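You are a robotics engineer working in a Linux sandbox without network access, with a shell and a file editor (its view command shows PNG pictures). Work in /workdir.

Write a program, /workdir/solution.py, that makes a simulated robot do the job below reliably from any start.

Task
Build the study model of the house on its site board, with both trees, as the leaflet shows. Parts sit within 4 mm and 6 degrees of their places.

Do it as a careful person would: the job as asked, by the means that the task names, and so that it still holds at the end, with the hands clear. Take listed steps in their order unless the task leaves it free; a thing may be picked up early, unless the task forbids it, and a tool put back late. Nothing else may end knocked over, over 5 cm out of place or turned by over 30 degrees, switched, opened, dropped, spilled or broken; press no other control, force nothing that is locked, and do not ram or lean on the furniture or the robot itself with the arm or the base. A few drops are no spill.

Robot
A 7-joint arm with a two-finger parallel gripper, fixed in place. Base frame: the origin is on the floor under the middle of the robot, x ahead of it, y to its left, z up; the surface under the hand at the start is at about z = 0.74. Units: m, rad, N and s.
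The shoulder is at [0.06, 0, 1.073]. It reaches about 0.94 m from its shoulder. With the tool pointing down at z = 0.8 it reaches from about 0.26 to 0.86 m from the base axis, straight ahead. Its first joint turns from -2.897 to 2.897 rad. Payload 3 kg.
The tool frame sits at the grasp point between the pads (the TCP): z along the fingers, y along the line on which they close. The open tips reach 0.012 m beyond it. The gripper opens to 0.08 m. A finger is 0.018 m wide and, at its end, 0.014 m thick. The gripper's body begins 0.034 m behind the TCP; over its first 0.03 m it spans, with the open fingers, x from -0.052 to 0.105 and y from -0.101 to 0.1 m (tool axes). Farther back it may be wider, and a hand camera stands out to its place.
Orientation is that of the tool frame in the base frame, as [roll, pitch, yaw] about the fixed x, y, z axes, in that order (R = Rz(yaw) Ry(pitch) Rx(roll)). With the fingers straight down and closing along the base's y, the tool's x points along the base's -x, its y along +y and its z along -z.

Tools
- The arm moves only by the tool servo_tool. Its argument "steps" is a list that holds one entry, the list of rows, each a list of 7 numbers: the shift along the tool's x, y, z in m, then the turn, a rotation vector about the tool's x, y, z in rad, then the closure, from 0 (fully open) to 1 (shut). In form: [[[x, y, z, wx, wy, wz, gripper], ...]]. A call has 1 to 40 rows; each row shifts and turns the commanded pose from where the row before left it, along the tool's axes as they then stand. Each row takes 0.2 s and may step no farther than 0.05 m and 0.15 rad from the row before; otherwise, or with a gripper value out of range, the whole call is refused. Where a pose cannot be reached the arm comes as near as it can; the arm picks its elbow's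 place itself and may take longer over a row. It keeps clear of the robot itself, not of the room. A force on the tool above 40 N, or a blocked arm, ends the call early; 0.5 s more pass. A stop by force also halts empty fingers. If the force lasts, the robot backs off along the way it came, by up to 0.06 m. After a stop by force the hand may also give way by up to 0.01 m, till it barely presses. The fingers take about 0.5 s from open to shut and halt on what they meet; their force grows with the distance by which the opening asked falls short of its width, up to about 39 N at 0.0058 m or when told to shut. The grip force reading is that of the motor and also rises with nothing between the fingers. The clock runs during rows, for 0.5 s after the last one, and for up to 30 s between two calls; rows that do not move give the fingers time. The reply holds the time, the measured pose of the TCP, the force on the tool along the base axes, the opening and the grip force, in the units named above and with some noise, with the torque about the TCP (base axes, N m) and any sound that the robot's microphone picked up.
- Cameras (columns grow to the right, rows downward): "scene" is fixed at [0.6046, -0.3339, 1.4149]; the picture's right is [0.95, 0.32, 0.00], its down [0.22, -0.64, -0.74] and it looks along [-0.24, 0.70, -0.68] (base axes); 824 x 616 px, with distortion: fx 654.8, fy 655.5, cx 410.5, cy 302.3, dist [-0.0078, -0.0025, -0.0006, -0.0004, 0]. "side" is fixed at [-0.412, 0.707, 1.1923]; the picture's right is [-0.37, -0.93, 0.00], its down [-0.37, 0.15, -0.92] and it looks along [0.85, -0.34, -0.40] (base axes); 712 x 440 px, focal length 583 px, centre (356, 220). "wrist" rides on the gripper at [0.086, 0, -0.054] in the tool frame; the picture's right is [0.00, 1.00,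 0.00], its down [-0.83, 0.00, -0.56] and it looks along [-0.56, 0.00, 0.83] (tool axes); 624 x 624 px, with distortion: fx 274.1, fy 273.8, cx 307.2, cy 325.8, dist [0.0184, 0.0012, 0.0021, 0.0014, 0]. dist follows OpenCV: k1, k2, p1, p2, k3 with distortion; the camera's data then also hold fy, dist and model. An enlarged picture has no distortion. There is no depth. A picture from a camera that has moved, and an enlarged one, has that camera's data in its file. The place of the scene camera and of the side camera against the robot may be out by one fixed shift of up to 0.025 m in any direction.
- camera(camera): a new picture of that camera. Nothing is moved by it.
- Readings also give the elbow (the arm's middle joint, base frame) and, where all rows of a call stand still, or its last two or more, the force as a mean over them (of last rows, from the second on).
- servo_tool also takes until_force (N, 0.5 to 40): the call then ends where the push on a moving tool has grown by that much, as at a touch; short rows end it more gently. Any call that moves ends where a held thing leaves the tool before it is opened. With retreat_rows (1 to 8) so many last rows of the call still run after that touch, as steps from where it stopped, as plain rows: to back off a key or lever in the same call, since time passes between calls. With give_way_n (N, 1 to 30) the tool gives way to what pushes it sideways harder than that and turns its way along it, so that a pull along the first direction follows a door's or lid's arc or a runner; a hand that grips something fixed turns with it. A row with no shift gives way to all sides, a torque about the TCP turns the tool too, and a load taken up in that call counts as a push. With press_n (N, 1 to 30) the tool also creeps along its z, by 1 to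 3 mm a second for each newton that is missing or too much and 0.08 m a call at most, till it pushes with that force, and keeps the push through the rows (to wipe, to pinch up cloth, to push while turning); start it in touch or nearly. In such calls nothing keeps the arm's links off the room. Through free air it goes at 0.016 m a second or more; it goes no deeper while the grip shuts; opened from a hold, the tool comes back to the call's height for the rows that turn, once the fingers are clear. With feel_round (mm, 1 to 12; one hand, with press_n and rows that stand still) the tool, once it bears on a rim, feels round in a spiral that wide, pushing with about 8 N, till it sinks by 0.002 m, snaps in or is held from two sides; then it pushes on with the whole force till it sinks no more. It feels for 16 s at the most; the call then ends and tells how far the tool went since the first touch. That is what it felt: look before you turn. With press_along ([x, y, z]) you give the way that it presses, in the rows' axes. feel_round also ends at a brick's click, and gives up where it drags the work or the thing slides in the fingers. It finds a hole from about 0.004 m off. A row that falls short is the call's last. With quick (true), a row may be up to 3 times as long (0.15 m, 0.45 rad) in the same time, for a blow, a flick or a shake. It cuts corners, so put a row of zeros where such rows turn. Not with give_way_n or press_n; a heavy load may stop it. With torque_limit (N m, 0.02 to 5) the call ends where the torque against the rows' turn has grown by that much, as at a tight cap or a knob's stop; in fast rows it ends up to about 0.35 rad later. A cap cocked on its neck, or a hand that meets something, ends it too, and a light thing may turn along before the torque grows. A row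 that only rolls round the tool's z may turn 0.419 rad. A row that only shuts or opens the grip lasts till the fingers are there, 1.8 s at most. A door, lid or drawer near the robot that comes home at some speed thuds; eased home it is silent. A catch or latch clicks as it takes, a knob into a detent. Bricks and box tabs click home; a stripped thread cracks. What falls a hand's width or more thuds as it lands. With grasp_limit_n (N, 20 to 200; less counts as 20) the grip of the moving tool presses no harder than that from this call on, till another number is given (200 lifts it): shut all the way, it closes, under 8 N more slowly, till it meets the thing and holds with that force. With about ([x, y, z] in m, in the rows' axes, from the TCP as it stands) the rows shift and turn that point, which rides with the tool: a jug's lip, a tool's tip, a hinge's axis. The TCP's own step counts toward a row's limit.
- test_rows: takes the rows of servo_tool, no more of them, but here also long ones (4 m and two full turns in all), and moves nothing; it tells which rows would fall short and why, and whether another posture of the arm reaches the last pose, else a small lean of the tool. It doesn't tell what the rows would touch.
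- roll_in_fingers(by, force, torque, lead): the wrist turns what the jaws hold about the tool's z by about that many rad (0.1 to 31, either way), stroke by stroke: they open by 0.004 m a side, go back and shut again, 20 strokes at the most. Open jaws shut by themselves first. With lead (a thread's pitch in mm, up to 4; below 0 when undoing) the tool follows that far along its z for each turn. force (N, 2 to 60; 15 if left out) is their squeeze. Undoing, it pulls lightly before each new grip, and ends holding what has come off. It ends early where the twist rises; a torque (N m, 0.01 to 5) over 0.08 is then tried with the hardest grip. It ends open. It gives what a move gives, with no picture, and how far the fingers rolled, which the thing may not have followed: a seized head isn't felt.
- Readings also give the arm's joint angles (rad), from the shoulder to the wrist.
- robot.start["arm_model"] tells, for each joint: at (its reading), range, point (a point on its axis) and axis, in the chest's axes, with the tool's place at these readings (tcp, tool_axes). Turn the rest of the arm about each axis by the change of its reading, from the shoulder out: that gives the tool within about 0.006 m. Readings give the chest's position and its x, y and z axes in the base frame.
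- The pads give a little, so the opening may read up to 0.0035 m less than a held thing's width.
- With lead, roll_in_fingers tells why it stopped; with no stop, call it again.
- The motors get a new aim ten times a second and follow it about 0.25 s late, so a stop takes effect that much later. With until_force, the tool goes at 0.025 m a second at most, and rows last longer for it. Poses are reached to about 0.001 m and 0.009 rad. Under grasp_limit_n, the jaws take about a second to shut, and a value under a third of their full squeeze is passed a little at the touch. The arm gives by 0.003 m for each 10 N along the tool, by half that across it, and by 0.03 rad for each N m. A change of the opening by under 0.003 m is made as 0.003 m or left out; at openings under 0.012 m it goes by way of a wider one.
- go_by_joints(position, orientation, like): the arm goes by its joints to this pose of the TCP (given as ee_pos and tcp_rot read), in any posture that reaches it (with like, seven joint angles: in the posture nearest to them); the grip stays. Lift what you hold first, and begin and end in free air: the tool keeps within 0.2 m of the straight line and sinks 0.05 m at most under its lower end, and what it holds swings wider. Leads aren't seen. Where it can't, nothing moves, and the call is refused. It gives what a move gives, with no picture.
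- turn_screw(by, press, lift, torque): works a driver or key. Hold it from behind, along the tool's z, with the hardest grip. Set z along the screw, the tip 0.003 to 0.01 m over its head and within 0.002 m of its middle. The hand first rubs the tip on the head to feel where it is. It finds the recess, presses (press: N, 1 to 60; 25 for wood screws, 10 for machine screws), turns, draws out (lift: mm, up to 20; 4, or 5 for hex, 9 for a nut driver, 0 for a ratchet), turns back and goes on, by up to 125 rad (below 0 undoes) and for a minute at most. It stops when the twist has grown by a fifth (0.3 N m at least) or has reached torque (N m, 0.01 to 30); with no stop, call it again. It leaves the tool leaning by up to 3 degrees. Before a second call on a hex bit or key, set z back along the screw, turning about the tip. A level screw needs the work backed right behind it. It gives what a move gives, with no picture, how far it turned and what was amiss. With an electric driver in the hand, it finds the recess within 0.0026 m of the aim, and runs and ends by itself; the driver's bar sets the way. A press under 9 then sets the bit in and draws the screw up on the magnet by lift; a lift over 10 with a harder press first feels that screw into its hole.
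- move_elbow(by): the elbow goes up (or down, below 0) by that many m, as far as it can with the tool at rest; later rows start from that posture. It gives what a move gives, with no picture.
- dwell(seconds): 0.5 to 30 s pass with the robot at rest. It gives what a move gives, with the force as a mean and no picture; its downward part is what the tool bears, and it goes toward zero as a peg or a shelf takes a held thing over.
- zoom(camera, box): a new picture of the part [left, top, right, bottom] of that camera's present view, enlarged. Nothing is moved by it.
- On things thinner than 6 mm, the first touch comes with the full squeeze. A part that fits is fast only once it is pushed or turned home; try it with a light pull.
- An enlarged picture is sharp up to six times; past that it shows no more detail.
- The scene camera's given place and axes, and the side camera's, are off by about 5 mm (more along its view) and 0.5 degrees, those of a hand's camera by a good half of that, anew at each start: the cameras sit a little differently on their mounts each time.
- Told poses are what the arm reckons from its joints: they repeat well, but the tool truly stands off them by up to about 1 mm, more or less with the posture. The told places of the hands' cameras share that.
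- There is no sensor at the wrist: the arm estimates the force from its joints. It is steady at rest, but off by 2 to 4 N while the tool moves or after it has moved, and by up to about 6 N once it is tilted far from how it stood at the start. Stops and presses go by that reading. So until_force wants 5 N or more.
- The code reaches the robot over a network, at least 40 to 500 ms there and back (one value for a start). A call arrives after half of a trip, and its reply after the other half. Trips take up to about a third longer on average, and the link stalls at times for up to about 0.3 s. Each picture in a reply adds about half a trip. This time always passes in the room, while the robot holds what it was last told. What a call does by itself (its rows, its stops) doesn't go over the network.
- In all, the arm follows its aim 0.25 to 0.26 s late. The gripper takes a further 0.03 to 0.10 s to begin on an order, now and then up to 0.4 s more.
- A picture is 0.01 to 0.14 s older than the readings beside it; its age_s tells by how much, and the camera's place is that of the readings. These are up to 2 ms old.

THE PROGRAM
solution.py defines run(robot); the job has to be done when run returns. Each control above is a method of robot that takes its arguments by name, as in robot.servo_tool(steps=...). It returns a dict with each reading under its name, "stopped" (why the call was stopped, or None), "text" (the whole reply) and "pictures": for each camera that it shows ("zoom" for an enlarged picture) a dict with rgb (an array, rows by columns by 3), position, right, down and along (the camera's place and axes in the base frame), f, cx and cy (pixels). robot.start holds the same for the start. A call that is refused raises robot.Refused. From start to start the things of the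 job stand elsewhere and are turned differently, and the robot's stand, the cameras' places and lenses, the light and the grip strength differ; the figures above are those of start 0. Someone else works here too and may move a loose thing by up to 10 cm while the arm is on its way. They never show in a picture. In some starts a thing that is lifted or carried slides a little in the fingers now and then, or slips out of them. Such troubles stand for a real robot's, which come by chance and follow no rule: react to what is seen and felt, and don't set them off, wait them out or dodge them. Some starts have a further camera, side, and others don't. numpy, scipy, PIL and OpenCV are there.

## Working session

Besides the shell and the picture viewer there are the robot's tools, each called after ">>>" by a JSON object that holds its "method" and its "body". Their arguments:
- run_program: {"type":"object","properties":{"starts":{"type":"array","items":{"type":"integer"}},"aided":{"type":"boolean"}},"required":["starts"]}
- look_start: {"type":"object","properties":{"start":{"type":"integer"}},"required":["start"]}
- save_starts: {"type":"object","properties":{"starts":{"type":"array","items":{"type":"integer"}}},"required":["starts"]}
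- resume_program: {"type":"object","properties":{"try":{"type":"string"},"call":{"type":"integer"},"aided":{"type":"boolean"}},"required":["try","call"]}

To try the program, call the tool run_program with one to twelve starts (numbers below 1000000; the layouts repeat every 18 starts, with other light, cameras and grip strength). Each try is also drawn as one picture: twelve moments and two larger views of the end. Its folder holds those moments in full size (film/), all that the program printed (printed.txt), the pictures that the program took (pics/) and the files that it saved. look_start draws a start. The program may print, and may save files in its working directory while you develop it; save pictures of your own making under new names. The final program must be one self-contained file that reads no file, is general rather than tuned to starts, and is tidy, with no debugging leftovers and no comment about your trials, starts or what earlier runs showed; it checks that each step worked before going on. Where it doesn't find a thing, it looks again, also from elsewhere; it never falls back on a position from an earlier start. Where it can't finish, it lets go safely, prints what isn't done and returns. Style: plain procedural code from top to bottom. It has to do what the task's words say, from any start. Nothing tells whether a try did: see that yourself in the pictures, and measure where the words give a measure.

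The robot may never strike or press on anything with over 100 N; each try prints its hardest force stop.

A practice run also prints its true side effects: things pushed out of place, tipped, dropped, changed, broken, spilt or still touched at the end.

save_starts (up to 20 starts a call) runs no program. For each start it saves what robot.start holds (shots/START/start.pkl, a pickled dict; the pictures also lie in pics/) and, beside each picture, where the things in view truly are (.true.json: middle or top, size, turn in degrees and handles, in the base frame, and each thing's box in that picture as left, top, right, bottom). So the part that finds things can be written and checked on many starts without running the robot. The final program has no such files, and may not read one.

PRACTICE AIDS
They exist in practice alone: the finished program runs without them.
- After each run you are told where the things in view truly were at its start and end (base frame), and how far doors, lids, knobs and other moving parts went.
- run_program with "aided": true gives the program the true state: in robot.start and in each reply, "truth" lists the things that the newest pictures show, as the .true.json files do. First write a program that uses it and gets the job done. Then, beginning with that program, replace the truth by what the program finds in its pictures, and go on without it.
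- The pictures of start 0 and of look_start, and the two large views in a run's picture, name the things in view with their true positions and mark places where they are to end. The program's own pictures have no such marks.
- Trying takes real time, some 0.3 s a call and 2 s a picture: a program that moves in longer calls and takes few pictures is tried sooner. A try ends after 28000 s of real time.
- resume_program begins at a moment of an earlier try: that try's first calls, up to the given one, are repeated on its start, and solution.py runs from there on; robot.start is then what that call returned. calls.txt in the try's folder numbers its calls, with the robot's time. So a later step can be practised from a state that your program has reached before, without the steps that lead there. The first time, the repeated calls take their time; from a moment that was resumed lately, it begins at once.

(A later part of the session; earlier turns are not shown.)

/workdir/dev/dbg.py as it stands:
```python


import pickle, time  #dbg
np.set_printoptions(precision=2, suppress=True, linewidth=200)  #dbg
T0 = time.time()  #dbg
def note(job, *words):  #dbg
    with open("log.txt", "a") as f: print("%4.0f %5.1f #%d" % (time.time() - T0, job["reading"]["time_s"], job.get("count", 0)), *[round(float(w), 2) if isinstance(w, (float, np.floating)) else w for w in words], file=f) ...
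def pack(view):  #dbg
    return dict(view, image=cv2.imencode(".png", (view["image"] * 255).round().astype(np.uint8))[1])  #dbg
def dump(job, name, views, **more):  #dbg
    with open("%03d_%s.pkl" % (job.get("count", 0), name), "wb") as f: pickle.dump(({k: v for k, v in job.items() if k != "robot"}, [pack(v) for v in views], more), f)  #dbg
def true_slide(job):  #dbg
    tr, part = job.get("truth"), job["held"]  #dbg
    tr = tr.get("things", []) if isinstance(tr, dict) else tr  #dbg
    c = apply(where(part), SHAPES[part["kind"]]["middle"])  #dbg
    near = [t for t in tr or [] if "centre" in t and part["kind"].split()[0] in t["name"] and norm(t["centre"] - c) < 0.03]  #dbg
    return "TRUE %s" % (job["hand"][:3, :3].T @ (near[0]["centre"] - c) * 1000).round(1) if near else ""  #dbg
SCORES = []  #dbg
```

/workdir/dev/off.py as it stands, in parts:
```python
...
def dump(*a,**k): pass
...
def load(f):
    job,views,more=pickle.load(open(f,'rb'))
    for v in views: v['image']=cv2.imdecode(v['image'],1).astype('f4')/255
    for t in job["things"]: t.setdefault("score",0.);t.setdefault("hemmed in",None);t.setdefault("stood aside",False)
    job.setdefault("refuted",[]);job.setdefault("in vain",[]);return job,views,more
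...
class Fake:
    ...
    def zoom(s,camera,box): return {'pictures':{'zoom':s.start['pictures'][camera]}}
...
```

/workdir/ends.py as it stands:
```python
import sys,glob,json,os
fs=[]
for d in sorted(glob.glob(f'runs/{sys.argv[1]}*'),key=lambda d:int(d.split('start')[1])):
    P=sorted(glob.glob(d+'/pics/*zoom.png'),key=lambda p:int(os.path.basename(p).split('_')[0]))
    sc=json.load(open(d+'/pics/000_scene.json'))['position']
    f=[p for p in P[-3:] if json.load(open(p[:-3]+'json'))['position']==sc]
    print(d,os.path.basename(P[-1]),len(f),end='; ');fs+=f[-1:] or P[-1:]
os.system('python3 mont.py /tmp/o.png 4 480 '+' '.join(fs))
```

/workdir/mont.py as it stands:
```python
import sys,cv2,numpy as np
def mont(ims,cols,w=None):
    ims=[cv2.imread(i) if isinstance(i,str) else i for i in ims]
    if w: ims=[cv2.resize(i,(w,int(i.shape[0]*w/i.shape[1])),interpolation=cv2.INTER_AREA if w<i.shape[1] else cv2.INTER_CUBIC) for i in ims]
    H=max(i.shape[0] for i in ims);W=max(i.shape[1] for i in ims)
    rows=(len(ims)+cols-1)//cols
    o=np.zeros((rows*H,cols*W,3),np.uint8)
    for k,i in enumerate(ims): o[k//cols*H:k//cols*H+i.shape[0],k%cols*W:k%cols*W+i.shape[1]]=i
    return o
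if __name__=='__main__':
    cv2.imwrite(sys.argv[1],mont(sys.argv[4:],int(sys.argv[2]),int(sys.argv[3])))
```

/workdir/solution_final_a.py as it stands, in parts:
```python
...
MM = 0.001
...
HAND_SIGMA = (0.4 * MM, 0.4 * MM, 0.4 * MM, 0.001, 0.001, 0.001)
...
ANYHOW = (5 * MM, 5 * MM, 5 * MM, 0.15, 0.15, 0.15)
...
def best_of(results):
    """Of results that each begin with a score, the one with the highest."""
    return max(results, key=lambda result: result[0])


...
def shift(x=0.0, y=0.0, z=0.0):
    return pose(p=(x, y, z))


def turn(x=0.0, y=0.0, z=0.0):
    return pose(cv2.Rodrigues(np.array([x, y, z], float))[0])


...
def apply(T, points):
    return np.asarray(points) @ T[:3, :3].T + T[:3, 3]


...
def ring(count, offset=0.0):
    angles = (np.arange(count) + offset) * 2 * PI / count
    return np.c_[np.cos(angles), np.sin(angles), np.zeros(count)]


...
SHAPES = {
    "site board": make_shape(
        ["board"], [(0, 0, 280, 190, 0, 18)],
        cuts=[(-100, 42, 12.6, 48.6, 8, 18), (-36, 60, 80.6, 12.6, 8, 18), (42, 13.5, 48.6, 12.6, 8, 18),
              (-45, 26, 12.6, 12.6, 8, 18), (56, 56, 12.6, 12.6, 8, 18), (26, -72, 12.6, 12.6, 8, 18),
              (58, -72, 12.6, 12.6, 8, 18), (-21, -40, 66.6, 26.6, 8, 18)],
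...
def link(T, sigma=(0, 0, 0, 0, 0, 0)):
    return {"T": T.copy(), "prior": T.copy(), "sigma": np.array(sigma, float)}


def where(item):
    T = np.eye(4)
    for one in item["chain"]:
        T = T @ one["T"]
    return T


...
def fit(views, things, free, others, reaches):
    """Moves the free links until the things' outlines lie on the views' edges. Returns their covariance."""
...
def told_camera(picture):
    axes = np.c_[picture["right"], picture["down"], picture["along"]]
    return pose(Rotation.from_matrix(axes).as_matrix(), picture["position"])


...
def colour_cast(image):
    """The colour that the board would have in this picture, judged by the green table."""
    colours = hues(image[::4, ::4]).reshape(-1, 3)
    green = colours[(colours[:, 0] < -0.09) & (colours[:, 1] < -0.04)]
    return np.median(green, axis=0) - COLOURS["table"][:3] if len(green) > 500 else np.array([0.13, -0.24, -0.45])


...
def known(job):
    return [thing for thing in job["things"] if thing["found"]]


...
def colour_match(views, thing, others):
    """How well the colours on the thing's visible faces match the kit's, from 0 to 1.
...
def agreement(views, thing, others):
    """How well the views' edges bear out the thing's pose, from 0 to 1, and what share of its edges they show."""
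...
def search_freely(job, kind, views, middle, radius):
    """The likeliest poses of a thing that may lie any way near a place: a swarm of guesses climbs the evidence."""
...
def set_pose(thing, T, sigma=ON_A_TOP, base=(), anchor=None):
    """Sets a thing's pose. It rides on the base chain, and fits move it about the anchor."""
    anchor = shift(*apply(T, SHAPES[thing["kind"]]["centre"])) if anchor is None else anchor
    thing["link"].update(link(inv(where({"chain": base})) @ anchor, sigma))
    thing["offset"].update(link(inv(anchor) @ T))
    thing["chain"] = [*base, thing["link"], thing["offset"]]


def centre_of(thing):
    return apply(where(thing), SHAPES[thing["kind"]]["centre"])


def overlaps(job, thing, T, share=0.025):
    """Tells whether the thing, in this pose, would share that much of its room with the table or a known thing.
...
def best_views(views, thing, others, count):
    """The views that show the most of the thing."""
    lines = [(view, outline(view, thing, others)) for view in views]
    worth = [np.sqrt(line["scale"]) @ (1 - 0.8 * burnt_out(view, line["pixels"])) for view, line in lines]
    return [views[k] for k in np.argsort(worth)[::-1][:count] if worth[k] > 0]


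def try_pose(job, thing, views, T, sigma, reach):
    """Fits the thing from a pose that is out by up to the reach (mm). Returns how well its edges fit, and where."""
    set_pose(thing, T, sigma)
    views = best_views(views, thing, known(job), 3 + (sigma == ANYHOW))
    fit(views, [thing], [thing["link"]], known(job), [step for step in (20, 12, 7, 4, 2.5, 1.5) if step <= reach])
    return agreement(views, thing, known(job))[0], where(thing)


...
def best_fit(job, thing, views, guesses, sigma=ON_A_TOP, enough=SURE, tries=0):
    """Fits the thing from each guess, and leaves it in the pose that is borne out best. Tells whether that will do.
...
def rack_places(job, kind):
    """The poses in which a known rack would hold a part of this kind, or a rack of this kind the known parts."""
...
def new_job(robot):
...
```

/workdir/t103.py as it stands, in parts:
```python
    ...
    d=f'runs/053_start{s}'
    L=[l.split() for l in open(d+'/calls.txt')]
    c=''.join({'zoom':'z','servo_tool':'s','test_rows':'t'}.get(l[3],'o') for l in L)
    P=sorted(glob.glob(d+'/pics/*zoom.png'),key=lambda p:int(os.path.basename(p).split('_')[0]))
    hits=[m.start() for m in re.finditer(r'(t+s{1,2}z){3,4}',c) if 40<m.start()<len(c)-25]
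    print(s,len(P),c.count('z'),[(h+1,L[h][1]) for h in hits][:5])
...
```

>>> {"method": "run_program", "body": {"starts": [342,343,344,345,346,347,348,349,350,351], "aided": false}}

```text
start 342: the program ran to its end; ended at 1200 s after 1001 calls; force stops 0; side effects: none; picture: runs/056_start342/film.png
truly, at the start (base frame, m): site board middle [0.411, 0.438, 0.749], turned 139.0 degrees; window wall middle [0.241, 0.721, 0.778], turned -54.0 degrees; red wall middle [0.159, 0.715, 0.778], turned -54.0 degrees; blue wall middle [0.151, 0.606, 0.778], turned -54.0 degrees; model column middle [0.559, 0.31, 0.782], turned -47.0 degrees; model column middle [0.593, 0.274, 0.782], turned -47.0 degrees; model column middle [0.599, 0.348, 0.782], turned -47.0 degrees; model column middle [0.633, 0.312, 0.782], turned -47.0 degrees; model staircase middle [0.455, 0.181, 0.778], turned 23.0 degrees; long floor slab middle [0.584, 0.115, 0.746], turned 140.0 degrees; terrace slab middle [0.111, 0.489, 0.746], turned 142.0 degrees; notched wall middle [0.208, 0.646, 0.772], turned -54.0 degrees; notched wall middle [0.102, 0.674, 0.772], turned -54.0 degrees; roof beam middle [0.297, 0.222, 0.748], turned -50.0 degrees; roof beam middle [0.292, 0.325, 0.748], turned 112.0 degrees; roof slab middle [0.533, 0.042, 0.757], turned -45.0 degrees
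truly, at the end (base frame, m): site board middle [0.411, 0.438, 0.749], turned 139.0 degrees; window wall middle [0.398, 0.37, 0.78], turned 139.0 degrees; red wall middle [0.458, 0.341, 0.78], turned -132.0 degrees; blue wall middle [0.371, 0.456, 0.78], turned -41.0 degrees; model column middle [0.428, 0.389, 0.784], turned 49.0 degrees; model column middle [0.439, 0.509, 0.784], turned 139.0 degrees; model column middle [0.332, 0.434, 0.784], turned 49.0 degrees; model column middle [0.415, 0.531, 0.784], turned -41.0 degrees; model staircase middle [0.453, 0.454, 0.786], turned 139.0 degrees; long floor slab middle [0.399, 0.394, 0.818], turned 138.0 degrees; terrace slab middle [0.403, 0.493, 0.818], turned 139.0 degrees; notched wall middle [0.448, 0.351, 0.843], turned -132.0 degrees; notched wall middle [0.365, 0.424, 0.843], turned 48.0 degrees; roof beam middle [0.397, 0.376, 0.868], turned 138.0 degrees; roof beam middle [0.417, 0.399, 0.868], turned 138.0 degrees; roof slab middle [0.407, 0.388, 0.882], turned 138.0 degrees

start 343: the program ran to its end; ended at 6682 s after 3279 calls; force stops 0; side effects: none; picture: runs/056_start343/film.png
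truly, at the start (base frame, m): site board middle [0.374, 0.468, 0.749], turned -59.0 degrees; window wall middle [0.249, 0.737, 0.778], turned -71.0 degrees; red wall middle [0.169, 0.753, 0.778], turned -71.0 degrees; blue wall middle [0.131, 0.651, 0.778], turned -71.0 degrees; model column middle [0.555, 0.29, 0.782], turned -50.0 degrees; model column middle [0.587, 0.251, 0.782], turned -50.0 degrees; model column middle [0.597, 0.325, 0.782], turned -50.0 degrees; model column middle [0.629, 0.287, 0.782], turned -50.0 degrees; model staircase middle [0.667, 0.082, 0.778], turned 29.0 degrees; long floor slab middle [0.548, 0.166, 0.746], turned -47.0 degrees; terrace slab middle [0.002, 0.615, 0.746], turned -22.0 degrees; notched wall middle [0.197, 0.674, 0.772], turned -71.0 degrees; notched wall middle [0.103, 0.73, 0.772], turned -71.0 degrees; roof beam middle [0.213, 0.354, 0.748], turned -43.0 degrees; roof beam middle [0.397, 0.213, 0.748], turned -140.0 degrees; roof slab middle [0.474, 0.122, 0.757], turned -38.0 degrees
truly, at the end (base frame, m): site board middle [0.374, 0.468, 0.749], turned -59.0 degrees; window wall middle [0.408, 0.53, 0.78], turned -59.0 degrees; red wall middle [0.359, 0.575, 0.78], turned -149.0 degrees; blue wall middle [0.408, 0.439, 0.78], turned -59.0 degrees; model column middle [0.374, 0.52, 0.784], turned -59.0 degrees; model column middle [0.587, 0.251, 0.782], turned -50.0 degrees; model column middle [0.612, 0.307, 0.776], turned -64.0 degrees; model column middle [0.634, 0.281, 0.783], turned -50.0 degrees; model staircase middle [0.667, 0.082, 0.778], turned 29.0 degrees; long floor slab middle [0.548, 0.166, 0.746], turned -47.0 degrees; terrace slab middle [0.002, 0.615, 0.746], turned -22.0 degrees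; notched wall middle [0.197, 0.674, 0.772], turned -71.0 degrees; notched wall middle [0.103, 0.73, 0.772], turned -71.0 degrees; roof beam middle [0.213, 0.354, 0.748], turned -43.0 degrees; roof beam middle [0.397, 0.213, 0.748], turned -140.0 degrees; roof slab middle [0.474, 0.122, 0.757], turned -38.0 degrees
Gave up: a column was not found. Not done: column, column, column, staircase, long slab, terrace slab, notched wall, notched wall, beam, beam, roof, tree, tree.

start 344: the program ran to its end; ended at 1130 s after 1040 calls; force stops 0; side effects: none; picture: runs/056_start344/film.png
truly, at the start (base frame, m): site board middle [0.548, 0.39, 0.749], turned -47.0 degrees; window wall middle [0.41, 0.666, 0.778], turned -62.0 degrees; red wall middle [0.328, 0.67, 0.778], turned -62.0 degrees; blue wall middle [0.306, 0.563, 0.778], turned -62.0 degrees; model column middle [0.688, 0.209, 0.782], turned -48.0 degrees; model column middle [0.721, 0.172, 0.782], turned -48.0 degrees; model column middle [0.729, 0.246, 0.782], turned -48.0 degrees; model column middle [0.762, 0.209, 0.782], turned -48.0 degrees; model staircase middle [0.906, 0.205, 0.778], turned 103.0 degrees; long floor slab middle [0.687, 0.076, 0.746], turned -40.0 degrees; terrace slab middle [0.213, 0.486, 0.746], turned -92.0 degrees; notched wall middle [0.368, 0.596, 0.772], turned -62.0 degrees; notched wall middle [0.266, 0.637, 0.772], turned -62.0 degrees; roof beam middle [0.385, 0.301, 0.748], turned -86.0 degrees; roof beam middle [0.532, 0.168, 0.748], turned -3.0 degrees; roof slab middle [0.625, 0.014, 0.757], turned 142.0 degrees
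truly, at the end (base frame, m): site board middle [0.548, 0.39, 0.749], turned -47.0 degrees; window wall middle [0.567, 0.458, 0.78], turned -47.0 degrees; red wall middle [0.51, 0.492, 0.78], turned -137.0 degrees; blue wall middle [0.587, 0.369, 0.78], turned -47.0 degrees; model column middle [0.513, 0.322, 0.784], turned 43.0 degrees; model column middle [0.535, 0.299, 0.784], turned 133.0 degrees; model column middle [0.536, 0.441, 0.784], turned -47.0 degrees; model column middle [0.627, 0.388, 0.784], turned 43.0 degrees; model staircase middle [0.504, 0.379, 0.786], turned -47.0 degrees; long floor slab middle [0.566, 0.434, 0.818], turned -47.0 degrees; terrace slab middle [0.551, 0.335, 0.818], turned -47.0 degrees; notched wall middle [0.597, 0.401, 0.843], turned -137.0 degrees; notched wall middle [0.521, 0.481, 0.843], turned 43.0 degrees; roof beam middle [0.571, 0.451, 0.868], turned 133.0 degrees; roof beam middle [0.548, 0.43, 0.868], turned 133.0 degrees; roof slab middle [0.559, 0.442, 0.882], turned 133.0 degrees

start 345: the program ran to its end; ended at 1254 s after 1032 calls; force stops 0; side effects: none; picture: runs/056_start345/film.png
truly, at the start (base frame, m): site board middle [0.451, 0.48, 0.749], turned -56.0 degrees; window wall middle [0.335, 0.736, 0.778], turned -60.0 degrees; red wall middle [0.253, 0.738, 0.778], turned -60.0 degrees; blue wall middle [0.234, 0.63, 0.778], turned -60.0 degrees; model column middle [0.603, 0.299, 0.782], turned -39.0 degrees; model column middle [0.642, 0.268, 0.782], turned -39.0 degrees; model column middle [0.637, 0.342, 0.782], turned -39.0 degrees; model column middle [0.676, 0.311, 0.782], turned -39.0 degrees; model staircase middle [0.726, 0.222, 0.778], turned 46.0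 degrees; long floor slab middle [0.59, 0.207, 0.746], turned -49.0 degrees; terrace slab middle [0.157, 0.539, 0.746], turned 60.0 degrees; notched wall middle [0.295, 0.665, 0.772], turned -60.0 degrees; notched wall middle [0.193, 0.703, 0.772], turned -60.0 degrees; roof beam middle [0.277, 0.361, 0.748], turned 113.0 degrees; roof beam middle [0.397, 0.33, 0.748], turned -49.0 degrees; roof slab middle [0.557, 0.112, 0.757], turned -53.0 degrees
truly, at the end (base frame, m): site board middle [0.451, 0.48, 0.749], turned -56.0 degrees; window wall middle [0.481, 0.544, 0.78], turned -56.0 degrees; red wall middle [0.429, 0.587, 0.78], turned 34.0 degrees; blue wall middle [0.486, 0.453, 0.78], turned -56.0 degrees; model column middle [0.447, 0.532, 0.784], turned -56.0 degrees; model column middle [0.406, 0.418, 0.784], turned 35.0 degrees; model column middle [0.529, 0.466, 0.784], turned 34.0 degrees; model column middle [0.424, 0.392, 0.784], turned -56.0 degrees; model staircase middle [0.406, 0.475, 0.786], turned -56.0 degrees; long floor slab middle [0.475, 0.52, 0.818], turned -56.0 degrees; terrace slab middle [0.445, 0.426, 0.818], turned -55.0 degrees; notched wall middle [0.438, 0.574, 0.843], turned -146.0 degrees; notched wall middle [0.5, 0.484, 0.843], turned -145.0 degrees; roof beam middle [0.457, 0.521, 0.868], turned 124.0 degrees; roof beam middle [0.482, 0.538, 0.868], turned 124.0 degrees; roof slab middle [0.469, 0.53, 0.882], turned 124.0 degrees

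start 346: the program ran to its end; ended at 1492 s after 1193 calls; force stops 0; side effects: none; picture: runs/056_start346/film.png
truly, at the start (base frame, m): site board middle [0.259, 0.496, 0.749], turned -44.0 degrees; window wall middle [0.074, 0.839, 0.778], turned -22.0 degrees; red wall middle [0.01, 0.79, 0.778], turned -22.0 degrees; blue wall middle [0.062, 0.694, 0.778], turned -22.0 degrees; model column middle [0.403, 0.361, 0.782], turned -45.0 degrees; model column middle [0.438, 0.325, 0.782], turned -45.0 degrees; model column middle [0.442, 0.4, 0.782], turned -45.0 degrees; model column middle [0.477, 0.364, 0.782], turned -45.0 degrees; model staircase middle [0.655, 0.485, 0.778], turned -86.0 degrees; long floor slab middle [0.506, 0.202, 0.746], turned -46.0 degrees; terrace slab middle [-0.129, 0.666, 0.746], turned -89.0 degrees; notched wall middle [0.088, 0.759, 0.772], turned -22.0 degrees; notched wall middle [-0.016, 0.725, 0.772], turned -22.0 degrees; roof beam middle [-0.007, 0.553, 0.748], turned 136.0 degrees; roof beam middle [0.252, 0.3, 0.748], turned 133.0 degrees; roof slab middle [0.381, 0.163, 0.757], turned 128.0 degrees
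truly, at the end (base frame, m): site board middle [0.259, 0.497, 0.749], turned -44.0 degrees; window wall middle [0.274, 0.565, 0.78], turned -44.0 degrees; red wall middle [0.216, 0.596, 0.78], turned 47.0 degrees; blue wall middle [0.299, 0.478, 0.78], turned 136.0 degrees; model column middle [0.245, 0.547, 0.784], turned 137.0 degrees; model column middle [0.228, 0.427, 0.784], turned 46.0 degrees; model column middle [0.338, 0.499, 0.784], turned -133.0 degrees; model column middle [0.251, 0.405, 0.784], turned -44.0 degrees; model staircase middle [0.216, 0.483, 0.786], turned -44.0 degrees; long floor slab middle [0.274, 0.542, 0.818], turned -44.0 degrees; terrace slab middle [0.264, 0.443, 0.818], turned -44.0 degrees; notched wall middle [0.227, 0.587, 0.843], turned 46.0 degrees; notched wall middle [0.307, 0.511, 0.843], turned -134.0 degrees; roof beam middle [0.277, 0.56, 0.868], turned 136.0 degrees; roof beam middle [0.256, 0.538, 0.868], turned 136.0 degrees; roof slab middle [0.267, 0.55, 0.882], turned -44.0 degrees

start 347: the program ran to its end; ended at 1326 s after 1004 calls; force stops 0; side effects: none; picture: runs/056_start347/film.png
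truly, at the start (base frame, m): site board middle [0.495, -0.032, 0.749], turned -95.0 degrees; window wall middle [0.607, 0.253, 0.778], turned -105.0 degrees; red wall middle [0.55, 0.313, 0.778], turned -105.0 degrees; blue wall middle [0.461, 0.25, 0.778], turned -105.0 degrees; model column middle [0.482, -0.282, 0.782], turned -88.0 degrees; model column middle [0.484, -0.332, 0.782], turned -88.0 degrees; model column middle [0.537, -0.279, 0.782], turned -88.0 degrees; model column middle [0.539, -0.329, 0.782], turned -88.0 degrees; model staircase middle [0.694, -0.381, 0.778], turned -6.0 degrees; long floor slab middle [0.407, -0.361, 0.746], turned -92.0 degrees; terrace slab middle [0.328, 0.235, 0.746], turned 164.0 degrees; notched wall middle [0.528, 0.232, 0.772], turned -105.0 degrees; notched wall middle [0.483, 0.331, 0.772], turned -105.0 degrees; roof beam middle [0.329, -0.01, 0.748], turned 95.0 degrees; roof beam middle [0.285, -0.041, 0.748], turned 98.0 degrees; roof slab middle [0.314, -0.304, 0.757], turned 105.0 degrees
truly, at the end (base frame, m): site board middle [0.495, -0.032, 0.749], turned -95.0 degrees; window wall middle [0.558, -0.001, 0.78], turned -95.0 degrees; red wall middle [0.545, 0.065, 0.78], turned 175.0 degrees; blue wall middle [0.505, -0.075, 0.78], turned -95.0 degrees; model column middle [0.419, -0.083, 0.784], turned 85.0 degrees; model column middle [0.546, -0.092, 0.784], turned -5.0 degrees; model column middle [0.525, 0.011, 0.784], turned -95.0 degrees; model column middle [0.421, -0.052, 0.784], turned -5.0 degrees; model staircase middle [0.457, -0.008, 0.786], turned -95.0 degrees; long floor slab middle [0.539, -0.015, 0.818], turned -95.0 degrees; terrace slab middle [0.456, -0.071, 0.818], turned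 -94.0 degrees; notched wall middle [0.545, 0.05, 0.843], turned 175.0 degrees; notched wall middle [0.535, -0.06, 0.843], turned 175.0 degrees; roof beam middle [0.525, -0.004, 0.868], turned -95.0 degrees; roof beam middle [0.555, -0.006, 0.868], turned 85.0 degrees; roof slab middle [0.54, -0.005, 0.882], turned -95.0 degrees

start 348: the program ran to its end; ended at 1002 s after 908 calls; force stops 0; side effects: none; picture: runs/056_start348/film.png
truly, at the start (base frame, m): site board middle [0.456, 0.287, 0.749], turned -52.0 degrees; window wall middle [0.316, 0.574, 0.778], turned -74.0 degrees; red wall middle [0.237, 0.595, 0.778], turned -74.0 degrees; blue wall middle [0.194, 0.494, 0.778], turned -74.0 degrees; model column middle [0.635, 0.163, 0.782], turned -46.0 degrees; model column middle [0.669, 0.128, 0.782], turned -46.0 degrees; model column middle [0.674, 0.202, 0.782], turned -46.0 degrees; model column middle [0.709, 0.166, 0.782], turned -46.0 degrees; model staircase middle [0.77, 0.007, 0.778], turned -53.0 degrees; long floor slab middle [0.634, 0.011, 0.746], turned -41.0 degrees; terrace slab middle [0.112, 0.399, 0.746], turned -54.0 degrees; notched wall middle [0.261, 0.514, 0.772], turned -74.0 degrees; notched wall middle [0.17, 0.575, 0.772], turned -74.0 degrees; roof beam middle [0.258, 0.242, 0.748], turned -26.0 degrees; roof beam middle [0.401, 0.129, 0.748], turned -46.0 degrees; roof slab middle [0.569, -0.05, 0.757], turned -53.0 degrees
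truly, at the end (base frame, m): site board middle [0.457, 0.287, 0.749], turned -52.0 degrees; window wall middle [0.481, 0.353, 0.78], turned 128.0 degrees; red wall middle [0.428, 0.392, 0.78], turned -142.0 degrees; blue wall middle [0.493, 0.263, 0.78], turned 128.0 degrees; model column middle [0.449, 0.339, 0.784], turned -52.0 degrees; model column middle [0.416, 0.222, 0.784], turned -141.0 degrees; model column middle [0.535, 0.278, 0.784], turned 39.0 degrees; model column middle [0.436, 0.197, 0.784], turned 128.0 degrees; model staircase middle [0.412, 0.279, 0.786], turned -52.0 degrees; long floor slab middle [0.477, 0.329, 0.818], turned -52.0 degrees; terrace slab middle [0.455, 0.232, 0.818], turned -52.0 degrees; notched wall middle [0.438, 0.381, 0.843], turned -142.0 degrees; notched wall middle [0.505, 0.294, 0.843], turned -142.0 degrees; roof beam middle [0.483, 0.347, 0.868], turned -52.0 degrees; roof beam middle [0.46, 0.328, 0.868], turned -52.0 degrees; roof slab middle [0.472, 0.338, 0.882], turned -52.0 degrees

start 349: the program ran to its end; ended at 5142 s after 3304 calls; force stops 0; side effects: am tree1 on the floor; picture: runs/056_start349/film.png
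truly, at the start (base frame, m): site board middle [0.489, 0.3, 0.749], turned 30.0 degrees; window wall middle [0.357, 0.542, 0.778], turned -63.0 degrees; red wall middle [0.276, 0.548, 0.778], turned -63.0 degrees; blue wall middle [0.252, 0.441, 0.778], turned -63.0 degrees; model column middle [0.649, 0.174, 0.782], turned -47.0 degrees; model column middle [0.683, 0.137, 0.782], turned -47.0 degrees; model column middle [0.689, 0.211, 0.782], turned -47.0 degrees; model column middle [0.723, 0.175, 0.782], turned -47.0 degrees; model staircase middle [0.907, 0.191, 0.778], turned 124.0 degrees; long floor slab middle [0.611, 0.081, 0.746], turned -61.0 degrees; terrace slab middle [0.119, 0.409, 0.746], turned -50.0 degrees; notched wall middle [0.314, 0.473, 0.772], turned -63.0 degrees; notched wall middle [0.214, 0.516, 0.772], turned -63.0 degrees; roof beam middle [0.207, 0.332, 0.748], turned 168.0 degrees; roof beam middle [0.385, 0.094, 0.748], turned -41.0 degrees; roof slab middle [0.543, -0.031, 0.757], turned -47.0 degrees
truly, at the end (base frame, m): site board middle [0.489, 0.3, 0.749], turned 30.0 degrees; window wall middle [0.427, 0.334, 0.78], turned 30.0 degrees; red wall middle [0.381, 0.286, 0.78], turned -60.0 degrees; blue wall middle [0.519, 0.332, 0.78], turned -150.0 degrees; model column middle [0.437, 0.3, 0.784], turned 30.0 degrees; model column middle [0.548, 0.251, 0.784], turned -60.0 degrees; model column middle [0.509, 0.377, 0.784], turned -60.0 degrees; model column middle [0.575, 0.267, 0.784], turned -150.0 degrees; model staircase middle [0.491, 0.255, 0.786], turned 30.0 degrees; long floor slab middle [0.451, 0.327, 0.818], turned 30.0 degrees; terrace slab middle [0.543, 0.29, 0.818], turned 30.0 degrees; notched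 wall middle [0.394, 0.295, 0.843], turned -60.0 degrees; notched wall middle [0.49, 0.35, 0.843], turned -60.0 degrees; roof beam middle [0.435, 0.336, 0.868], turned 30.0 degrees; roof beam middle [0.45, 0.309, 0.868], turned -150.0 degrees; roof slab middle [0.442, 0.323, 0.882], turned 30.0 degrees
Gave up: a tree was not found. Not done: tree.

start 350: the program ran to its end; ended at 1462 s after 1003 calls; force stops 0; side effects: none; picture: runs/056_start350/film.png
truly, at the start (base frame, m): site board middle [0.385, 0.493, 0.749], turned -136.0 degrees; window wall middle [0.268, 0.727, 0.778], turned -44.0 degrees; red wall middle [0.19, 0.705, 0.778], turned -44.0 degrees; blue wall middle [0.202, 0.596, 0.778], turned -44.0 degrees; model column middle [0.557, 0.275, 0.782], turned -38.0 degrees; model column middle [0.597, 0.245, 0.782], turned -38.0 degrees; model column middle [0.591, 0.319, 0.782], turned -38.0 degrees; model column middle [0.63, 0.288, 0.782], turned -38.0 degrees; model staircase middle [0.435, 0.312, 0.778], turned -124.0 degrees; long floor slab middle [0.534, 0.179, 0.746], turned -42.0 degrees; terrace slab middle [0.127, 0.552, 0.746], turned 40.0 degrees; notched wall middle [0.251, 0.647, 0.772], turned -44.0 degrees; notched wall middle [0.142, 0.654, 0.772], turned -44.0 degrees; roof beam middle [0.3, 0.226, 0.748], turned -58.0 degrees; roof beam middle [0.321, 0.294, 0.748], turned -30.0 degrees; roof slab middle [0.549, 0.049, 0.757], turned -41.0 degrees
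truly, at the end (base frame, m): site board middle [0.385, 0.493, 0.749], turned -136.0 degrees; window wall middle [0.453, 0.475, 0.78], turned -136.0 degrees; red wall middle [0.486, 0.533, 0.78], turned -46.0 degrees; blue wall middle [0.365, 0.454, 0.78], turned -136.0 degrees; model column middle [0.436, 0.506, 0.784], turned 134.0 degrees; model column middle [0.316, 0.527, 0.784], turned 134.0 degrees; model column middle [0.385, 0.414, 0.784], turned 134.0 degrees; model column middle [0.293, 0.504, 0.784], turned 44.0 degrees; model staircase middle [0.372, 0.536, 0.786], turned -136.0 degrees; long floor slab middle [0.43, 0.477, 0.818], turned -136.0 degrees; terrace slab middle [0.33, 0.49, 0.818], turned -136.0 degrees; notched wall middle [0.477, 0.523, 0.843], turned -46.0 degrees; notched wall middle [0.398, 0.446, 0.843], turned -46.0 degrees; roof beam middle [0.448, 0.474, 0.868], turned -136.0 degrees; roof beam middle [0.426, 0.495, 0.868], turned -136.0 degrees; roof slab middle [0.437, 0.485, 0.882], turned -136.0 degrees

start 351: the program ran to its end; ended at 959 s after 931 calls; force stops 0; side effects: none; picture: runs/056_start351/film.png
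truly, at the start (base frame, m): site board middle [0.374, 0.443, 0.749], turned 136.0 degrees; window wall middle [0.266, 0.74, 0.778], turned -67.0 degrees; red wall middle [0.186, 0.752, 0.778], turned -67.0 degrees; blue wall middle [0.154, 0.647, 0.778], turned -67.0 degrees; model column middle [0.564, 0.271, 0.782], turned -54.0 degrees; model column middle [0.593, 0.231, 0.782], turned -54.0 degrees; model column middle [0.608, 0.304, 0.782], turned -54.0 degrees; model column middle [0.638, 0.263, 0.782], turned -54.0 degrees; model staircase middle [0.783, 0.26, 0.778], turned 53.0 degrees; long floor slab middle [0.552, 0.17, 0.746], turned -48.0 degrees; terrace slab middle [0.049, 0.61, 0.746], turned 43.0 degrees; notched wall middle [0.218, 0.674, 0.772], turned -67.0 degrees; notched wall middle [0.121, 0.724, 0.772], turned -67.0 degrees; roof beam middle [0.204, 0.359, 0.748], turned -55.0 degrees; roof beam middle [0.354, 0.233, 0.748], turned 141.0 degrees; roof slab middle [0.48, 0.098, 0.757], turned -67.0 degrees
truly, at the end (base frame, m): site board middle [0.374, 0.443, 0.749], turned 136.0 degrees; window wall middle [0.358, 0.375, 0.78], turned -44.0 degrees; red wall middle [0.417, 0.344, 0.78], turned -134.0 degrees; blue wall middle [0.334, 0.462, 0.78], turned -44.0 degrees; model column middle [0.389, 0.393, 0.784], turned 136.0 degrees; model column middle [0.404, 0.513, 0.784], turned 46.0 degrees; model column middle [0.295, 0.441, 0.784], turned 47.0 degrees; model column middle [0.381, 0.535, 0.784], turned 136.0 degrees; model staircase middle [0.416, 0.458, 0.786], turned 136.0 degrees; long floor slab middle [0.36, 0.399, 0.818], turned 136.0 degrees; terrace slab middle [0.368, 0.498, 0.818], turned 137.0 degrees; notched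 wall middle [0.407, 0.354, 0.843], turned -134.0 degrees; notched wall middle [0.327, 0.43, 0.843], turned 46.0 degrees; roof beam middle [0.357, 0.382, 0.868], turned -44.0 degrees; roof beam middle [0.378, 0.404, 0.868], turned -44.0 degrees; roof slab middle [0.368, 0.393, 0.882], turned 137.0 degrees
```

```bash
cd /workdir && R=$(ls runs | sort | tail -1 | cut -c1-3) && echo $R && python3 ends.py $R >/dev/null; md5sum solution.py; for d in runs/${R}*; do echo -n "$d $(wc -c < $d/printed.txt); "; done
```

```text
056
3d8f1e15fe49a70431cf05fff1cc2f03  solution.py
runs/056_start342 0; runs/056_start343 161; runs/056_start344 0; runs/056_start345 0; runs/056_start346 0; runs/056_start347 0; runs/056_start348 0; runs/056_start349 47; runs/056_start350 0; runs/056_start351 0; 
```

View /tmp/o.png

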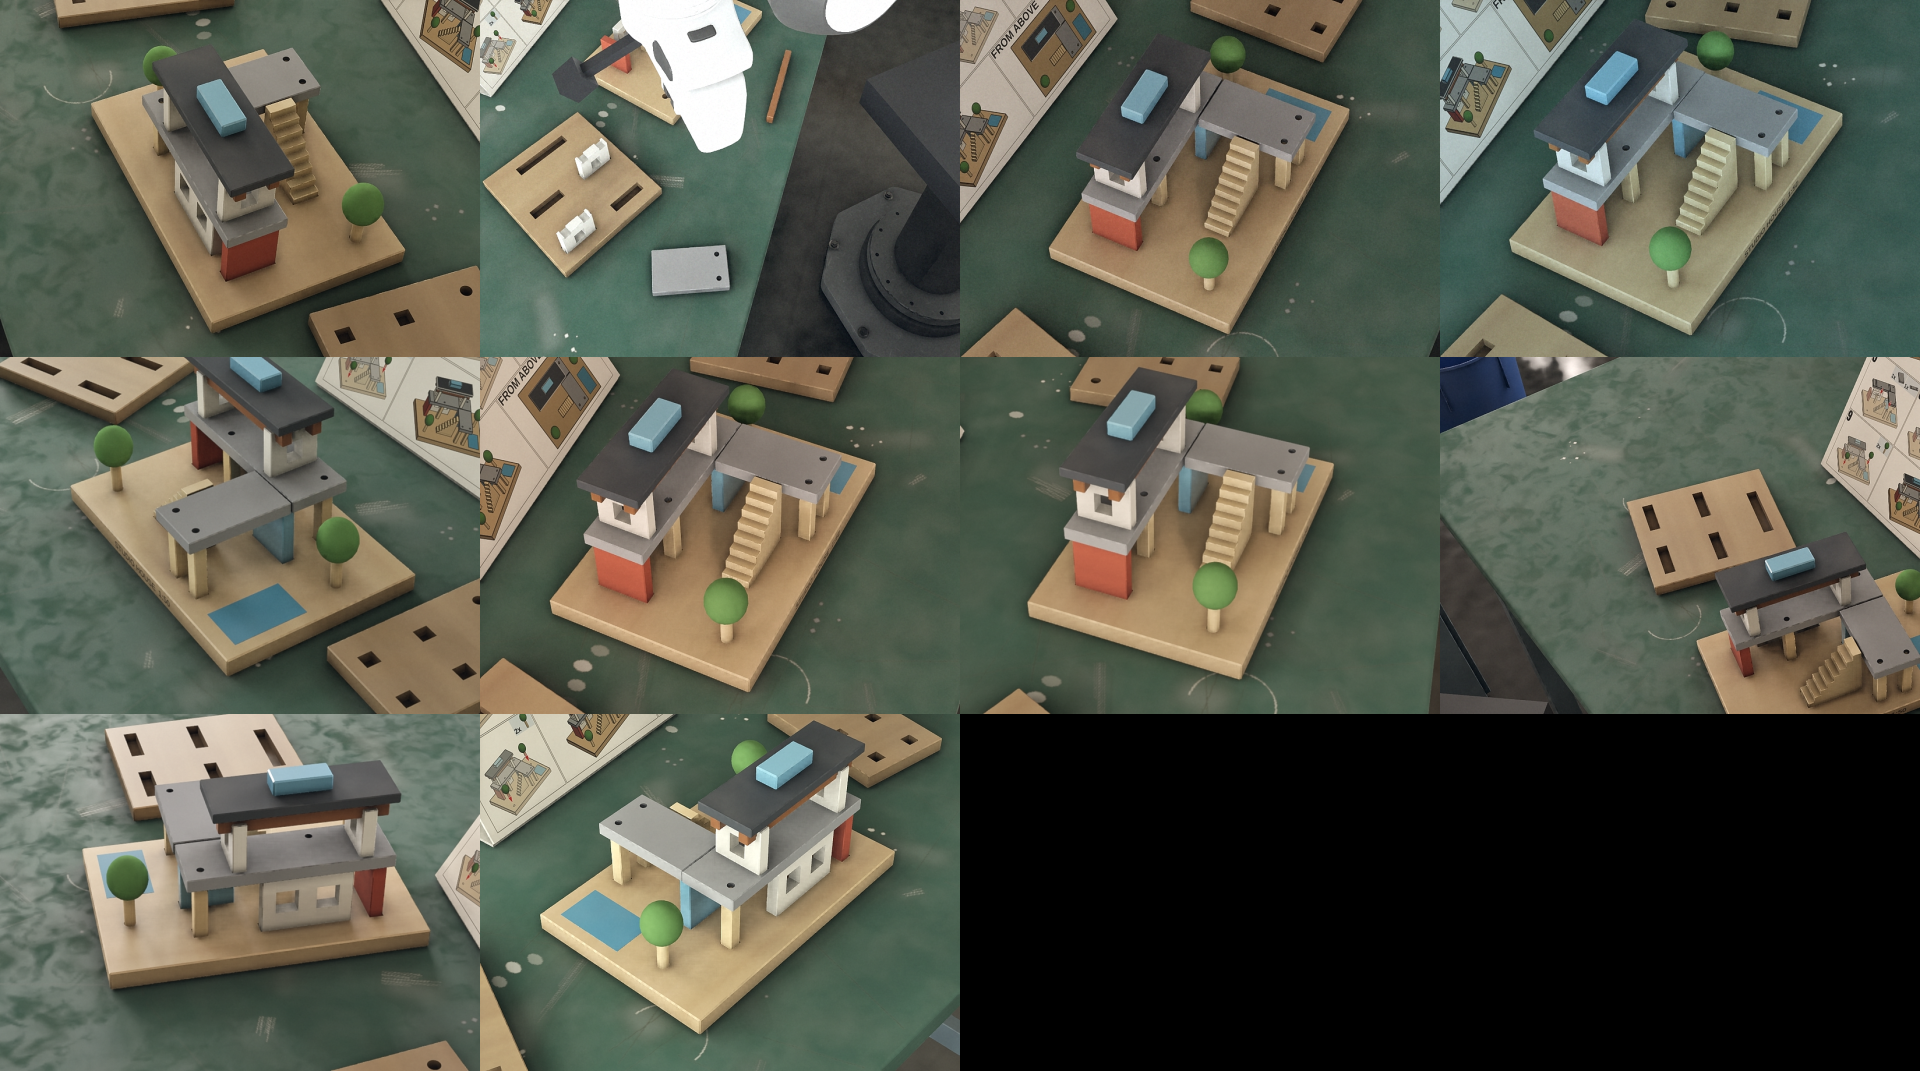

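```bash
cd /workdir && mkdir -p keep && cat > ev.py <<'E'
"""ev.py RUN START [n]: pictures round the first n searches of a try without a log; keeps them in keep/"""
import re,glob,os,sys,shutil,cv2,numpy as np
r,s=sys.argv[1:3];n=int(sys.argv[3]) if len(sys.argv)>3 else 1
d=f'runs/{r}_start{s}';L=[l.split() for l in open(d+'/calls.txt')]
c=''.join({'zoom':'z','servo_tool':'s','test_rows':'t'}.get(l[3],'o') for l in L)
P=sorted(glob.glob(d+'/pics/*zoom.png'),key=lambda p:int(os.path.basename(p).split('_')[0]))
hits=[m.start() for m in re.finditer(r'(t+s{1,2}z){3,4}',c) if 40<m.start()<len(c)-25]
print(s,len(hits),[(h+1,L[h][1]) for h in hits][:8]);rows=[]
for h in hits[:n]:
    k=c[:h].count('z');print('  ',c[h-50:h],[round(float(L[j][1])-float(L[j-1][1]),1) for j in range(h-10,h)],[os.path.basename(p).split('_')[0] for p in P[k-4:k+6]])
    ims=[]
    for p in P[k-4:k+6]:
        im=cv2.resize(cv2.imread(p),(380,340),interpolation=cv2.INTER_AREA)
        cv2.putText(im,os.path.basename(p).split('_')[0],(4,16),0,.55,(0,0,255),2);ims.append(im)
    rows+=[np.hstack(ims[:5]),np.hstack(ims[5:])]
    os.makedirs(f'keep/{s}',exist_ok=True)
    for p in P[:20]+P[k-12:k+30]: shutil.copy(p,f'keep/{s}');shutil.copy(p[:-3]+'json',f'keep/{s}')
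cv2.imwrite('/tmp/o.png',np.vstack(rows[-2:]))
E
python3 ev.py 056 349 3; python3 ev.py 056 343
```

```text
349 164 [(481, '442.5'), (973, '960.5'), (987, '980.8'), (1001, '1006.2'), (1015, '1031.1'), (1029, '1057.3'), (1043, '1082.0'), (1058, '1107.2')]
   szszzzsssssssssssssssszzssszzsttttstszzszssssttsss [0.0, 2.1, 1.6, 1.2, 1.3, 0.9, 0.1, 8.2, 1.3, 1.0] ['497', '506', '507', '509', '522', '525', '528', '531', '532', '533']
   szzzttszszzzssssssssssssssszzssszzsttstszzszssssss [0.0, 0.2, 1.2, 0.1, 2.0, 1.6, 1.2, 1.2, 1.1, 1.2] ['1008', '1016', '1017', '1019', '1028', '1031', '1034', '1037', '1038', '1039']
   ssssssssssssszzssszzsttstszzszsssssstsztsztsztszzz [3.8, 0.1, 0.1, 3.8, 0.0, 0.2, 3.7, 0.1, 0.1, 0.1] ['1034', '1037', '1038', '1039', '1042', '1045', '1048', '1052', '1053', '1054']
343 209 [(281, '286.4'), (295, '309.9'), (309, '340.6'), (323, '368.4'), (337, '417.2'), (351, '445.4'), (365, '472.0'), (379, '499.8')]
   sstszzzttszszzzsssssssssssszzssszzsttstszzszssssss [0.2, 0.3, 1.7, 0.2, 2.2, 1.4, 1.3, 1.8, 1.1, 1.4] ['293', '300', '301', '303', '313', '317', '320', '323', '324', '325']
```

View /tmp/o.png

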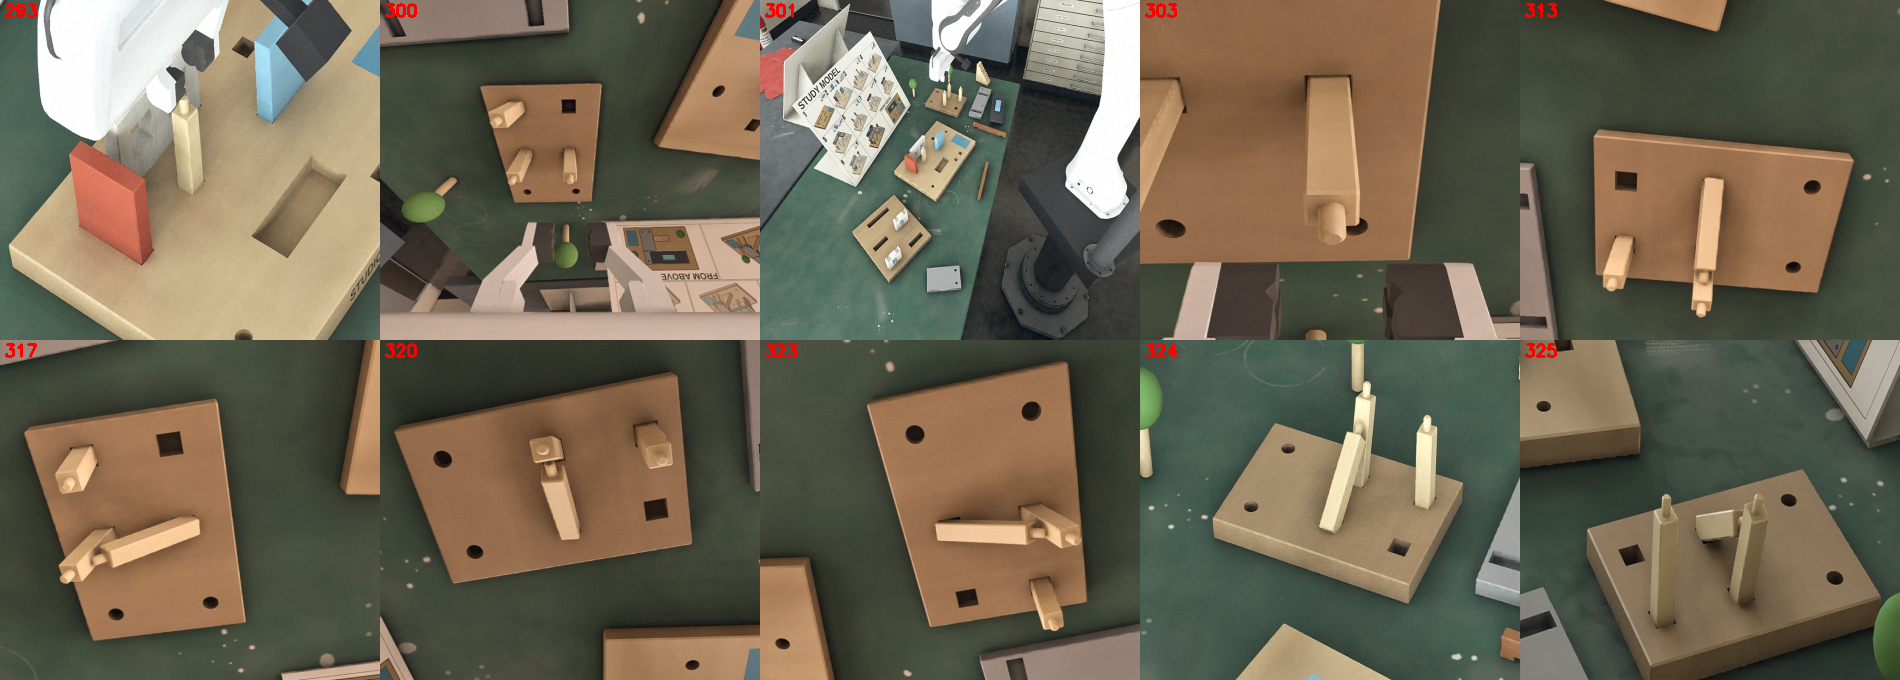

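```bash
cd /workdir && cat > t105.py <<'E'
exec(open('/workdir/dev/off.py').read())
d='keep/343'
job=new_job(Fake(1));M=link(np.eye(4),[.004]*3+[.008]*3)
def pv(n,name='wrist',cast=None):
    j=json.load(open(f'{d}/{n:03d}_zoom.json'));im=cv2.imread(f'{d}/{n:03d}_zoom.png')[...,::-1].astype('f4')/255
    ch=[link(told_camera(j),HAND_SIGMA),M] if name=='wrist' else [link(told_camera(j),[.02]*3+[.01]*3),link(np.eye(4))]
    return {"name":name,"chain":ch,"f":j['f'],"centre":np.array([j['cx'],j['cy']])-.5,"size":im.shape[:2],"robot":[],"image":im,"cast":colour_cast(im) if cast is None else cast}
views=[pv(n,cast=pv(300)['cast']) for n in (313,317,320,323)];fx=[pv(324,'scene',pv(1)['cast']),pv(325,'side',pv(2)['cast'])]
T=job['things'];b=job['board'];set_pose(b,shift(.374,.468,.74)@turn(z=np.radians(-59)));b['found']=True
rack=T[3];cols=[t for t in T if t['kind']=='column']
set_pose(rack,shift(.587,.251,.74)@turn(z=np.radians(-50))@shift(-.025,.06));rack['found']=True
fit(views,[rack],[M,rack['link']],[rack],(12,8,5,3,2,1.5))
for c,(x,y) in zip(cols,((25,-60),(25,-5),(-25,-5))): set_pose(c,where(rack)@shift(x*MM,y*MM,.006));c['found']=True
for v in fx:
    R=[]
    for o in [np.zeros(3),*.013*ring(6),*.026*ring(12)]:
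        v['chain'][0]['T']=v['chain'][0]['prior']@shift(*o);fit([v],[rack,cols[0]],[v['chain'][0]],[rack],(12,8,5,3,2,1.5));R.append((agreement([v],rack,[])[0],v['chain'][0]['T']))
    s,v['chain'][0]['T']=best_of(R);print(s)
views+=fx;lost=cols[2];lost['found']=False
pickle.dump(({k:v for k,v in job.items() if k!='robot'},[pack(v) for v in views],{}),open('keep/j343.pkl','wb'))
r=0.05+1.4*SHAPES['column']['radius']
g=[where(lost)]+search_freely(job,'column',views,centre_of(lost),r)+rack_places(job,'column')
for G in g:
    s,F=try_pose(job,lost,views,G,ANYHOW,7)
    print((apply(G,SHAPES['column']['middle'])*1000).round(),G[:3,2],'->',(apply(F,SHAPES['column']['middle'])*1000).round(),F[:3,2],round(s,2),overlaps(job,lost,F),round(colour_match(best_views(views,lost,known(job),3),lost,known(job)),2))
print(best_fit(job,lost,views,g,ANYHOW,.7,250))
print('neighbour',agreement(best_views(views,cols[1],known(job),1),cols[1],known(job)))
E
python3 t105.py; python3 ev.py 056 349 2 >/dev/null
```

```text
0.8654459094547817
0.8300880122518861
[596. 326. 782.] [ 0. -0.  1.] -> [594. 326. 781.] [ 0.05 -0.04  1.  ] 0.35 True 1.0
[602. 318. 771.] [-0.41  0.58 -0.7 ] -> [604. 317. 768.] [-0.53  0.62 -0.58] 0.73 True 0.97
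[598. 323. 764.] [-0.44  0.61 -0.65] -> [598. 324. 761.] [-0.53  0.62 -0.58] 0.67 True 0.88
[605. 313. 775.] [ 0.41 -0.59  0.69] -> [606. 314. 770.] [ 0.53 -0.62  0.58] 0.56 True 0.85
[652. 203. 844.] [-0.    1.    0.04] -> [653. 204. 845.] [-0.05  0.99  0.11] 0.32 False 0.59
[652. 210. 840.] [-0.01  1.   -0.09] -> [652. 211. 838.] [-0.1   0.99 -0.05] 0.38 False 0.48
[607. 312. 777.] [-0.54  0.65 -0.54] -> [607. 313. 770.] [-0.53  0.62 -0.57] 0.98 True 1.0
[600. 322. 766.] [-0.31  0.53 -0.79] -> [599. 321. 764.] [-0.36  0.56 -0.74] 0.58 True 0.84
[603. 319. 763.] [-0.42  0.56 -0.72] -> [602. 320. 764.] [-0.52  0.61 -0.6 ] 0.66 True 0.83
[554. 290. 782.] [ 0. -0.  1.] -> [555. 291. 781.] [ 0.   -0.05  1.  ] 0.34 False 0.65
[596. 326. 782.] [ 0. -0.  1.] -> [594. 326. 781.] [ 0.05 -0.04  1.  ] 0.35 True 1.0
[587. 252. 782.] [ 0. -0.  1.] -> [587. 252. 783.] [0. 0. 1.] 0.98 True 1.0
[629. 288. 782.] [ 0. -0.  1.] -> [630. 286. 781.] [-0.03  0.02  1.  ] 0.48 True 1.0
    fit column [0.34, 0.34, 0.33] [0.27 0.27 0.22] [595.84 326.35 744.12] up [-0.02  0.01  1.  ]
False
neighbour (0.43486437914867637, 0.2826086956521739)
```

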